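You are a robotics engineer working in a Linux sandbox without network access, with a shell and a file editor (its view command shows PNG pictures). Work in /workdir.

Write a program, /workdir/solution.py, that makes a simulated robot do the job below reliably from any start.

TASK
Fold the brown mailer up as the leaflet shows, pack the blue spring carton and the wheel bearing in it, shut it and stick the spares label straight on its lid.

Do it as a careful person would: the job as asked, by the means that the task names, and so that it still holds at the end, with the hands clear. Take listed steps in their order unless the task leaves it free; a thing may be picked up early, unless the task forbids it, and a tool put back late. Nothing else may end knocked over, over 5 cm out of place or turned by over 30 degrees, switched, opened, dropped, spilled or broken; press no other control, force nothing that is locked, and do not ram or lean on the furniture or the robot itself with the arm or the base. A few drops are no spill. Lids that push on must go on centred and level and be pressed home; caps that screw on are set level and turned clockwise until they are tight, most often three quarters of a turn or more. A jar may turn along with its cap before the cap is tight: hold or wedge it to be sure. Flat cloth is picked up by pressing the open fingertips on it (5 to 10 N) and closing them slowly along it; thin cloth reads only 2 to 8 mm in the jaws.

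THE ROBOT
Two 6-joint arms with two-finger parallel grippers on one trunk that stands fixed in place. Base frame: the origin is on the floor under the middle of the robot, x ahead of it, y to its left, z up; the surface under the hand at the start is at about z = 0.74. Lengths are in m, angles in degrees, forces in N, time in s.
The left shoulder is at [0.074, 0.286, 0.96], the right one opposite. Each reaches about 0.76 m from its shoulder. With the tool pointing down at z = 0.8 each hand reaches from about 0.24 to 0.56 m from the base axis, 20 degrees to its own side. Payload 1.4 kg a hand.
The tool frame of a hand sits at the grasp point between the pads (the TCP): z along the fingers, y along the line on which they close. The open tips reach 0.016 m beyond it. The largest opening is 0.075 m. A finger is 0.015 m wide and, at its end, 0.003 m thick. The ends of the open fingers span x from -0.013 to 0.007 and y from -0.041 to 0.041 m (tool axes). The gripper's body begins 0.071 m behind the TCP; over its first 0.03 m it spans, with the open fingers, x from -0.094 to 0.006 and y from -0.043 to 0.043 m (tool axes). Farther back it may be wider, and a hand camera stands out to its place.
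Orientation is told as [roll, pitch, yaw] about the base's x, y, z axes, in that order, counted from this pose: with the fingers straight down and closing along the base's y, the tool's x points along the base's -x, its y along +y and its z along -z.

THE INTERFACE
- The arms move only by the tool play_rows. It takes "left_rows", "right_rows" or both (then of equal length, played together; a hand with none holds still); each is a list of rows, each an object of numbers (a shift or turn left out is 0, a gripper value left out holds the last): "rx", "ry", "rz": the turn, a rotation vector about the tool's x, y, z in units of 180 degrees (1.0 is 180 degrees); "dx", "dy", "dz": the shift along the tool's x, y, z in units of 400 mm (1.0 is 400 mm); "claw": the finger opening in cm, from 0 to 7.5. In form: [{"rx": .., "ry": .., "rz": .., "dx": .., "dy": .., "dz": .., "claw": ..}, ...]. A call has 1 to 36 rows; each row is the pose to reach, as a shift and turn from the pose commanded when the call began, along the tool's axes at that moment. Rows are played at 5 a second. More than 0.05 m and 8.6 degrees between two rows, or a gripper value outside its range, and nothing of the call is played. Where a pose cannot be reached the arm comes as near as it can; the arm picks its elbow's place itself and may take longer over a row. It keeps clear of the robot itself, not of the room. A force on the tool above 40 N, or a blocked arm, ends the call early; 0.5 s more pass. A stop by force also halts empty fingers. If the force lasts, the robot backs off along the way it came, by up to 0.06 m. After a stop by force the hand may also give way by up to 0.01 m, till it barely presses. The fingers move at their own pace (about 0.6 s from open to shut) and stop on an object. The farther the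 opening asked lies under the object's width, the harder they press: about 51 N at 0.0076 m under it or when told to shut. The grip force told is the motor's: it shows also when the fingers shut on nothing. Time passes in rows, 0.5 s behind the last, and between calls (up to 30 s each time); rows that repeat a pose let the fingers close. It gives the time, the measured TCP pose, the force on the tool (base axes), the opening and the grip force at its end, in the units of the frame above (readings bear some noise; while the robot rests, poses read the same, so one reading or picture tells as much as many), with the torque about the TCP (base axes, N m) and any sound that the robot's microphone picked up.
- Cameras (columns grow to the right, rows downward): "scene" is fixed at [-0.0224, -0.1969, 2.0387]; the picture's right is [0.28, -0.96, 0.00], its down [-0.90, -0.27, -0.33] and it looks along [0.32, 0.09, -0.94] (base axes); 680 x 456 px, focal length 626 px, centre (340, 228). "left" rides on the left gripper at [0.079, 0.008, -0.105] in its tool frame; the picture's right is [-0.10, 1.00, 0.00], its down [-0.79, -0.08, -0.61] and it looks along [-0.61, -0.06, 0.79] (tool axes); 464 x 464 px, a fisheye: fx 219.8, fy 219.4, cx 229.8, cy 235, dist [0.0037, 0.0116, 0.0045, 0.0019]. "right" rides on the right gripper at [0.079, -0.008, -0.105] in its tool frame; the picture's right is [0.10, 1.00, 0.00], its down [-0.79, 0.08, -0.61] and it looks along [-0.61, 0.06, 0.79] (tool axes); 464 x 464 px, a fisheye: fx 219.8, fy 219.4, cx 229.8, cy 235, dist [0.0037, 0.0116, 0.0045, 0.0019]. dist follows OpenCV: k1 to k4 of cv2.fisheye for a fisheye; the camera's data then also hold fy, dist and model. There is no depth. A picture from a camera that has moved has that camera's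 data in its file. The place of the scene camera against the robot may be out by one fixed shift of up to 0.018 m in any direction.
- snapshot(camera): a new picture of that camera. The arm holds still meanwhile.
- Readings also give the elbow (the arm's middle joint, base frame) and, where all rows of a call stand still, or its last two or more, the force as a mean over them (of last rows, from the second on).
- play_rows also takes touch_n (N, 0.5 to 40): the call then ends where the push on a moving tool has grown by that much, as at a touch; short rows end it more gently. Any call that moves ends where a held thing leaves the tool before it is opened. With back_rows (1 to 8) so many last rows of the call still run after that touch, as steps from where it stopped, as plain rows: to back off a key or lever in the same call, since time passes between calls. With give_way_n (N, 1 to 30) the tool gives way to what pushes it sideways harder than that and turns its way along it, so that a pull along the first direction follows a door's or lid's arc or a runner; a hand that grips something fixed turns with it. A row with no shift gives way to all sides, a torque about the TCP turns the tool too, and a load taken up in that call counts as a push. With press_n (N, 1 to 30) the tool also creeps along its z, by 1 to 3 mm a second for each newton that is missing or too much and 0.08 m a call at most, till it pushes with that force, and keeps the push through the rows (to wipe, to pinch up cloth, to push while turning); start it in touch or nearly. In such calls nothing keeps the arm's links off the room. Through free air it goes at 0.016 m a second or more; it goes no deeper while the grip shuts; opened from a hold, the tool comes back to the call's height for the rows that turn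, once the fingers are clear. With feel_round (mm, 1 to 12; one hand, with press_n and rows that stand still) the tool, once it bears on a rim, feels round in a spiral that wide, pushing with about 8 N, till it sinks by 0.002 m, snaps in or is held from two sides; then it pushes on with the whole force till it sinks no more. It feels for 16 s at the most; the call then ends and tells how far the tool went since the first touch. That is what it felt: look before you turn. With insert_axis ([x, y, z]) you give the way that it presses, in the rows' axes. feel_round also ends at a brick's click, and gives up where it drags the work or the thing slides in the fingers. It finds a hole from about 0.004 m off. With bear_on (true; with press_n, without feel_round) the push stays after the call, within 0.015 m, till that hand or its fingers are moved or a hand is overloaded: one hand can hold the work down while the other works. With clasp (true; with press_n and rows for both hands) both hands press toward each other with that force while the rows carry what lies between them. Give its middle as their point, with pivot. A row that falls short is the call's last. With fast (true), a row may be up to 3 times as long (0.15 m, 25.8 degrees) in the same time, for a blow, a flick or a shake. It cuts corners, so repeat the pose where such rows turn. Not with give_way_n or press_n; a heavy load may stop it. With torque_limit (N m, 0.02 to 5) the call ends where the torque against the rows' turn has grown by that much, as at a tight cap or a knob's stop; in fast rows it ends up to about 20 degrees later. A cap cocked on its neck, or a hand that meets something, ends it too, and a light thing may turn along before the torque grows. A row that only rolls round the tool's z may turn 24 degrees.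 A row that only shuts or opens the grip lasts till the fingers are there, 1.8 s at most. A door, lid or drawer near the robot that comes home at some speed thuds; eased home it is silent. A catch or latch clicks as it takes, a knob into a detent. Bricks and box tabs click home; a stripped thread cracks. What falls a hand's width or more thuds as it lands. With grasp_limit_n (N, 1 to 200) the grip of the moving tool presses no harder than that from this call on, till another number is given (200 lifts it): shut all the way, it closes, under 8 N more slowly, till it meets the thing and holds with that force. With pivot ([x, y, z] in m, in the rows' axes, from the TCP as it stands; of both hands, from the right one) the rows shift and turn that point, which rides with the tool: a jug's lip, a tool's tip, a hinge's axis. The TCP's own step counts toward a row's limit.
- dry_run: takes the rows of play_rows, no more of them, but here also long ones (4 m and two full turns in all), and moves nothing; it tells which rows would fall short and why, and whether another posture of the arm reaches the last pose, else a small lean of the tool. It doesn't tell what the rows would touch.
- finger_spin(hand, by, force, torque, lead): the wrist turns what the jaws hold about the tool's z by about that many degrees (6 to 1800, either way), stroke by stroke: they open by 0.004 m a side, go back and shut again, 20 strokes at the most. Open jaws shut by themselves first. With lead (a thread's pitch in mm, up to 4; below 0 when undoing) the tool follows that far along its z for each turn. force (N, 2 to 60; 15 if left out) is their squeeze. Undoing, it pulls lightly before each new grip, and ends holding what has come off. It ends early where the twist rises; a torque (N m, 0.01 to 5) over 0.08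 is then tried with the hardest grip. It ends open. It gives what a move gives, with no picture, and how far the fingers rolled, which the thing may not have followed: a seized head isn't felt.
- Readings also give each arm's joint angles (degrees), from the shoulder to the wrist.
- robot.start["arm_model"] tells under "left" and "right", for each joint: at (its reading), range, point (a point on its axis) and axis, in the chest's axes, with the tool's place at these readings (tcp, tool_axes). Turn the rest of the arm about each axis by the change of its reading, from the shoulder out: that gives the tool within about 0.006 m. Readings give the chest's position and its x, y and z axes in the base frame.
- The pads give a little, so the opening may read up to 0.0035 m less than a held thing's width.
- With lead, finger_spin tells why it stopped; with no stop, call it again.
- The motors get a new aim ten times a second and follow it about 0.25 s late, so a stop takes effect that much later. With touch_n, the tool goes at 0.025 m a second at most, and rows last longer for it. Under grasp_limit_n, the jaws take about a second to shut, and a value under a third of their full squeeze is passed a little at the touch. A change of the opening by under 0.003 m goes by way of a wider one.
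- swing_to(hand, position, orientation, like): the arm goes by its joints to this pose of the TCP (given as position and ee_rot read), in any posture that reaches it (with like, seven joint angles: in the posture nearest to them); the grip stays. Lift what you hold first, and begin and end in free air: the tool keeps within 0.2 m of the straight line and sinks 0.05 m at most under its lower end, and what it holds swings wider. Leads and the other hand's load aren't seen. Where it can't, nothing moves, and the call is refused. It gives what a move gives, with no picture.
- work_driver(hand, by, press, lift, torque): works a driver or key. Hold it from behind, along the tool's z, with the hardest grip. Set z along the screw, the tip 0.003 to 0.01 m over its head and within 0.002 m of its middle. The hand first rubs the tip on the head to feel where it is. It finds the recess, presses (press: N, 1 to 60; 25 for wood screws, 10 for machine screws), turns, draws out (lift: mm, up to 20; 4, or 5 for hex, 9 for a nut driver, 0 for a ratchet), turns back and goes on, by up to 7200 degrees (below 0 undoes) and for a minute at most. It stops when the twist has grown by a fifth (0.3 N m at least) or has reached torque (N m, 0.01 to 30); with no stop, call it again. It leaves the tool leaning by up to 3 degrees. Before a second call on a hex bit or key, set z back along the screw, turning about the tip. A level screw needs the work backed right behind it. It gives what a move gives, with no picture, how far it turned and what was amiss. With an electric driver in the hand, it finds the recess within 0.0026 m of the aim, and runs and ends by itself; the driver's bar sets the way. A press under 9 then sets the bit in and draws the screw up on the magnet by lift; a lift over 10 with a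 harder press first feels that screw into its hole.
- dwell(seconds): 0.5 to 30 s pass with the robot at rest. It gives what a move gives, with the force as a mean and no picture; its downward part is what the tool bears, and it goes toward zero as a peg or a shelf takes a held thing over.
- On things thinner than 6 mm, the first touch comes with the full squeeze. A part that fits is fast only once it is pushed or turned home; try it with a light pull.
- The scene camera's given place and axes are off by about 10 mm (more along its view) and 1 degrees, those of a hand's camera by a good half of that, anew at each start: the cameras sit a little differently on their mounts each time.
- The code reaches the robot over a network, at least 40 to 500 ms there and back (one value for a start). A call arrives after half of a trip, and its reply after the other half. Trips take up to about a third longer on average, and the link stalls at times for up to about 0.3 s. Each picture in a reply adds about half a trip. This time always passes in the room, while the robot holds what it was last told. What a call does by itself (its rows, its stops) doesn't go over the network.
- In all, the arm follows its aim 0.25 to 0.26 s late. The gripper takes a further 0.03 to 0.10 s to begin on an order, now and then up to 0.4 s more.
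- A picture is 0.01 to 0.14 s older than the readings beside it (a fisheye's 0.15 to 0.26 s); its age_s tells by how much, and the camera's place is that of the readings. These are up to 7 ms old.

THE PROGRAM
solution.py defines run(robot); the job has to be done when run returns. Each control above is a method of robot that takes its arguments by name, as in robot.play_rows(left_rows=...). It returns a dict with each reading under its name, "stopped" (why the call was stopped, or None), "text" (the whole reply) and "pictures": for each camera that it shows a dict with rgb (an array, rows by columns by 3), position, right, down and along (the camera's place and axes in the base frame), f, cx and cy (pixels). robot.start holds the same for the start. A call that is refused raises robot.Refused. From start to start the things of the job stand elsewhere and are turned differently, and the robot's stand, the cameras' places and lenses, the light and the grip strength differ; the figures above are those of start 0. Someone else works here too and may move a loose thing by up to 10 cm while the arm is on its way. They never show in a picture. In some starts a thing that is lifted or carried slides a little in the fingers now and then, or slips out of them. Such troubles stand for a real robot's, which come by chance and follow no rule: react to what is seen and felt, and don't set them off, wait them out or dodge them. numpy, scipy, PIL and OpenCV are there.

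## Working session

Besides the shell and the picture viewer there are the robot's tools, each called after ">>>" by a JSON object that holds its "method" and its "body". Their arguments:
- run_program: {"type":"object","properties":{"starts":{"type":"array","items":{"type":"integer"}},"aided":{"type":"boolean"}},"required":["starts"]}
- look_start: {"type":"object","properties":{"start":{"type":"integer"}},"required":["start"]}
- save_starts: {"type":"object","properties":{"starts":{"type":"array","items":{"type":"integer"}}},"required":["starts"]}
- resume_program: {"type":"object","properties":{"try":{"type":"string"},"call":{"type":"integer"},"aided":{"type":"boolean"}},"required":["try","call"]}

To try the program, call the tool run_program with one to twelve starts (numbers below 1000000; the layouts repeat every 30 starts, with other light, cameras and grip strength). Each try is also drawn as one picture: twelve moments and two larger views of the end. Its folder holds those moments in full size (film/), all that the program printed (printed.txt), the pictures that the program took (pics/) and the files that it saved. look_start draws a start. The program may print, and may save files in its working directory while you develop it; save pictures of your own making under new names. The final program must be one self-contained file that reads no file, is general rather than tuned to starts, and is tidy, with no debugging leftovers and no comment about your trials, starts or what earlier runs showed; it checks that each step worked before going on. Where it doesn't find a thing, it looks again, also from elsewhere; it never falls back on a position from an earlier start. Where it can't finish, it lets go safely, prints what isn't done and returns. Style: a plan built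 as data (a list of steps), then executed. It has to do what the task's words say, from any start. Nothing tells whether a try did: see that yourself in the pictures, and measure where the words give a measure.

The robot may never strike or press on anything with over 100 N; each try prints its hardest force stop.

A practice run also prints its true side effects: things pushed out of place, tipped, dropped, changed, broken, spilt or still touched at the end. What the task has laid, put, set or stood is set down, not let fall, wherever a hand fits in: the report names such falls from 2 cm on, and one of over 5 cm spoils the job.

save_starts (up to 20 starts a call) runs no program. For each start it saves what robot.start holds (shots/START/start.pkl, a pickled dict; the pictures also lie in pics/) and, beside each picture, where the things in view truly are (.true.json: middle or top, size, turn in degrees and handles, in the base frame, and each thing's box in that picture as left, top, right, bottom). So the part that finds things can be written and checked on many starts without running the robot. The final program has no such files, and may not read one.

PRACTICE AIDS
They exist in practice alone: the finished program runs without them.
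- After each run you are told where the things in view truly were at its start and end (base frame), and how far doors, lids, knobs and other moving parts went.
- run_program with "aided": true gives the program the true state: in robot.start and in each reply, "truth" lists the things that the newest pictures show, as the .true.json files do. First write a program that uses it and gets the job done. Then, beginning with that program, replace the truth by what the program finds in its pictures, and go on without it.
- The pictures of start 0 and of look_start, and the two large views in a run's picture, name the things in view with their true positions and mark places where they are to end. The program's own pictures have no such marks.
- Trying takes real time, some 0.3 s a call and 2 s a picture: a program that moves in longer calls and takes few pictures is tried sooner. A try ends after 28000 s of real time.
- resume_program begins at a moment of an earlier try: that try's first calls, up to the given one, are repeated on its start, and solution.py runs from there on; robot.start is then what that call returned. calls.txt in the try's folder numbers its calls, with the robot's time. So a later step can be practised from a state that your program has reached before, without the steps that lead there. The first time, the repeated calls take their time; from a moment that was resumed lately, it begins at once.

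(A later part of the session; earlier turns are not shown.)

View /workdir/v/a.png

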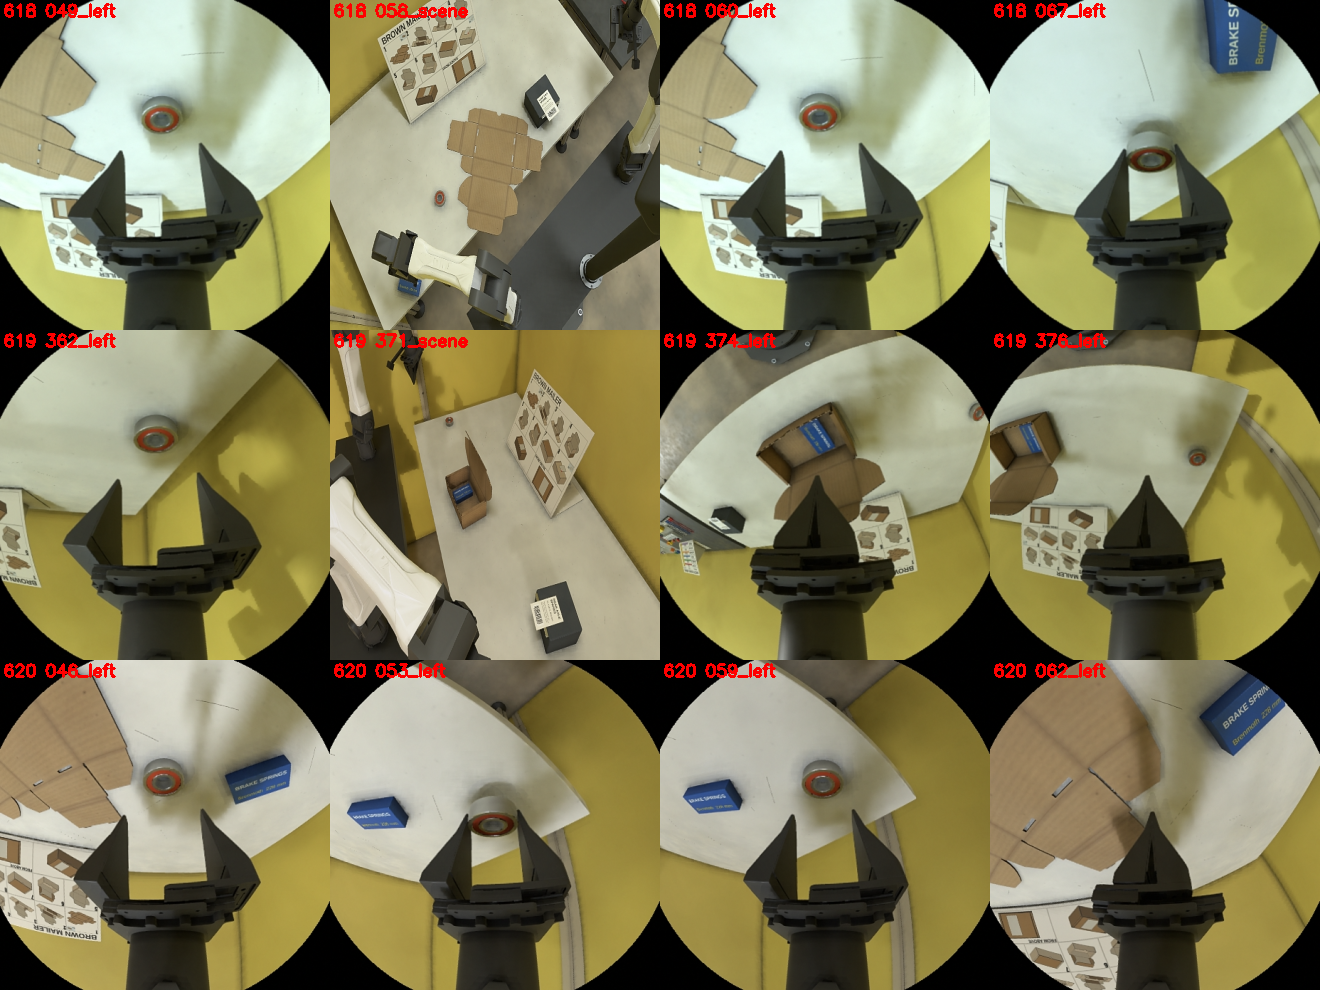

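```bash
cd /workdir && cmp solution.py runs/079_start620/solution.py && echo same-as-tried && python unused.py && grep -nE "open\(|pickle|truth|imwrite|imread|\.save\(|TODO|debug" solution.py; grep -n "print(" solution.py; tail -48 solution.py
```

```text
same-as-tried
def run 3069
undefined set()
3070 lines; longest 139 0
3035:        print(step.words)
3053:            print(f"Trouble while trying to {left[0].words}: {trouble}")
3064:            print("Not done:", "; ".join(step.words for step in chain(left, *plan[number + 1:])))
3066:    print("The mailer is packed, shut and labelled.")
     Step("lay the label on the lid", (Job.lay_label,), (Job.is_finished, "label")),
     Step("press the label down", (Job.press_label,), (Job.is_finished, "pressing")),
     Step("see that the label sits straight", (Job.inspect_label,), (Job.is_finished, "inspection"))],
]


def perform(job, step):
    """Do a step unless it is done; once more if it didn't take."""
    (action, *arguments), (check, *conditions) = step.action, step.check
    for _ in range(2):
        if check(job, *conditions):
            return
        print(step.words)
        action(job, *arguments)
    if not check(job, *conditions):
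        raise Fail("it didn't take")


def complete(job, stage):
    """Work through a stage, beginning anew after a mishap; gives the steps that are left undone."""
    left, mishaps = stage, []
    while mishaps.count(left[0]) < TRIES and len(mishaps) < 3 * TRIES:
        try:
            if mishaps:
                job.recover(left[0].panels)
            for number, step in enumerate(stage):
                left = stage[number:]
                perform(job, step)
            return []
        except (Fail, job.robot.Refused) as trouble:
            print(f"Trouble while trying to {left[0].words}: {trouble}")
            mishaps.append(left[0])
    return left


def execute(job, plan):
    for number, stage in enumerate(plan):
        left = complete(job, stage)
        if left:
            with suppress(Fail, job.robot.Refused):
                job.clear_hands()
            print("Not done:", "; ".join(step.words for step in chain(left, *plan[number + 1:])))
            return
    print("The mailer is packed, shut and labelled.")


def run(robot):
    execute(Job(robot), PLAN)
```

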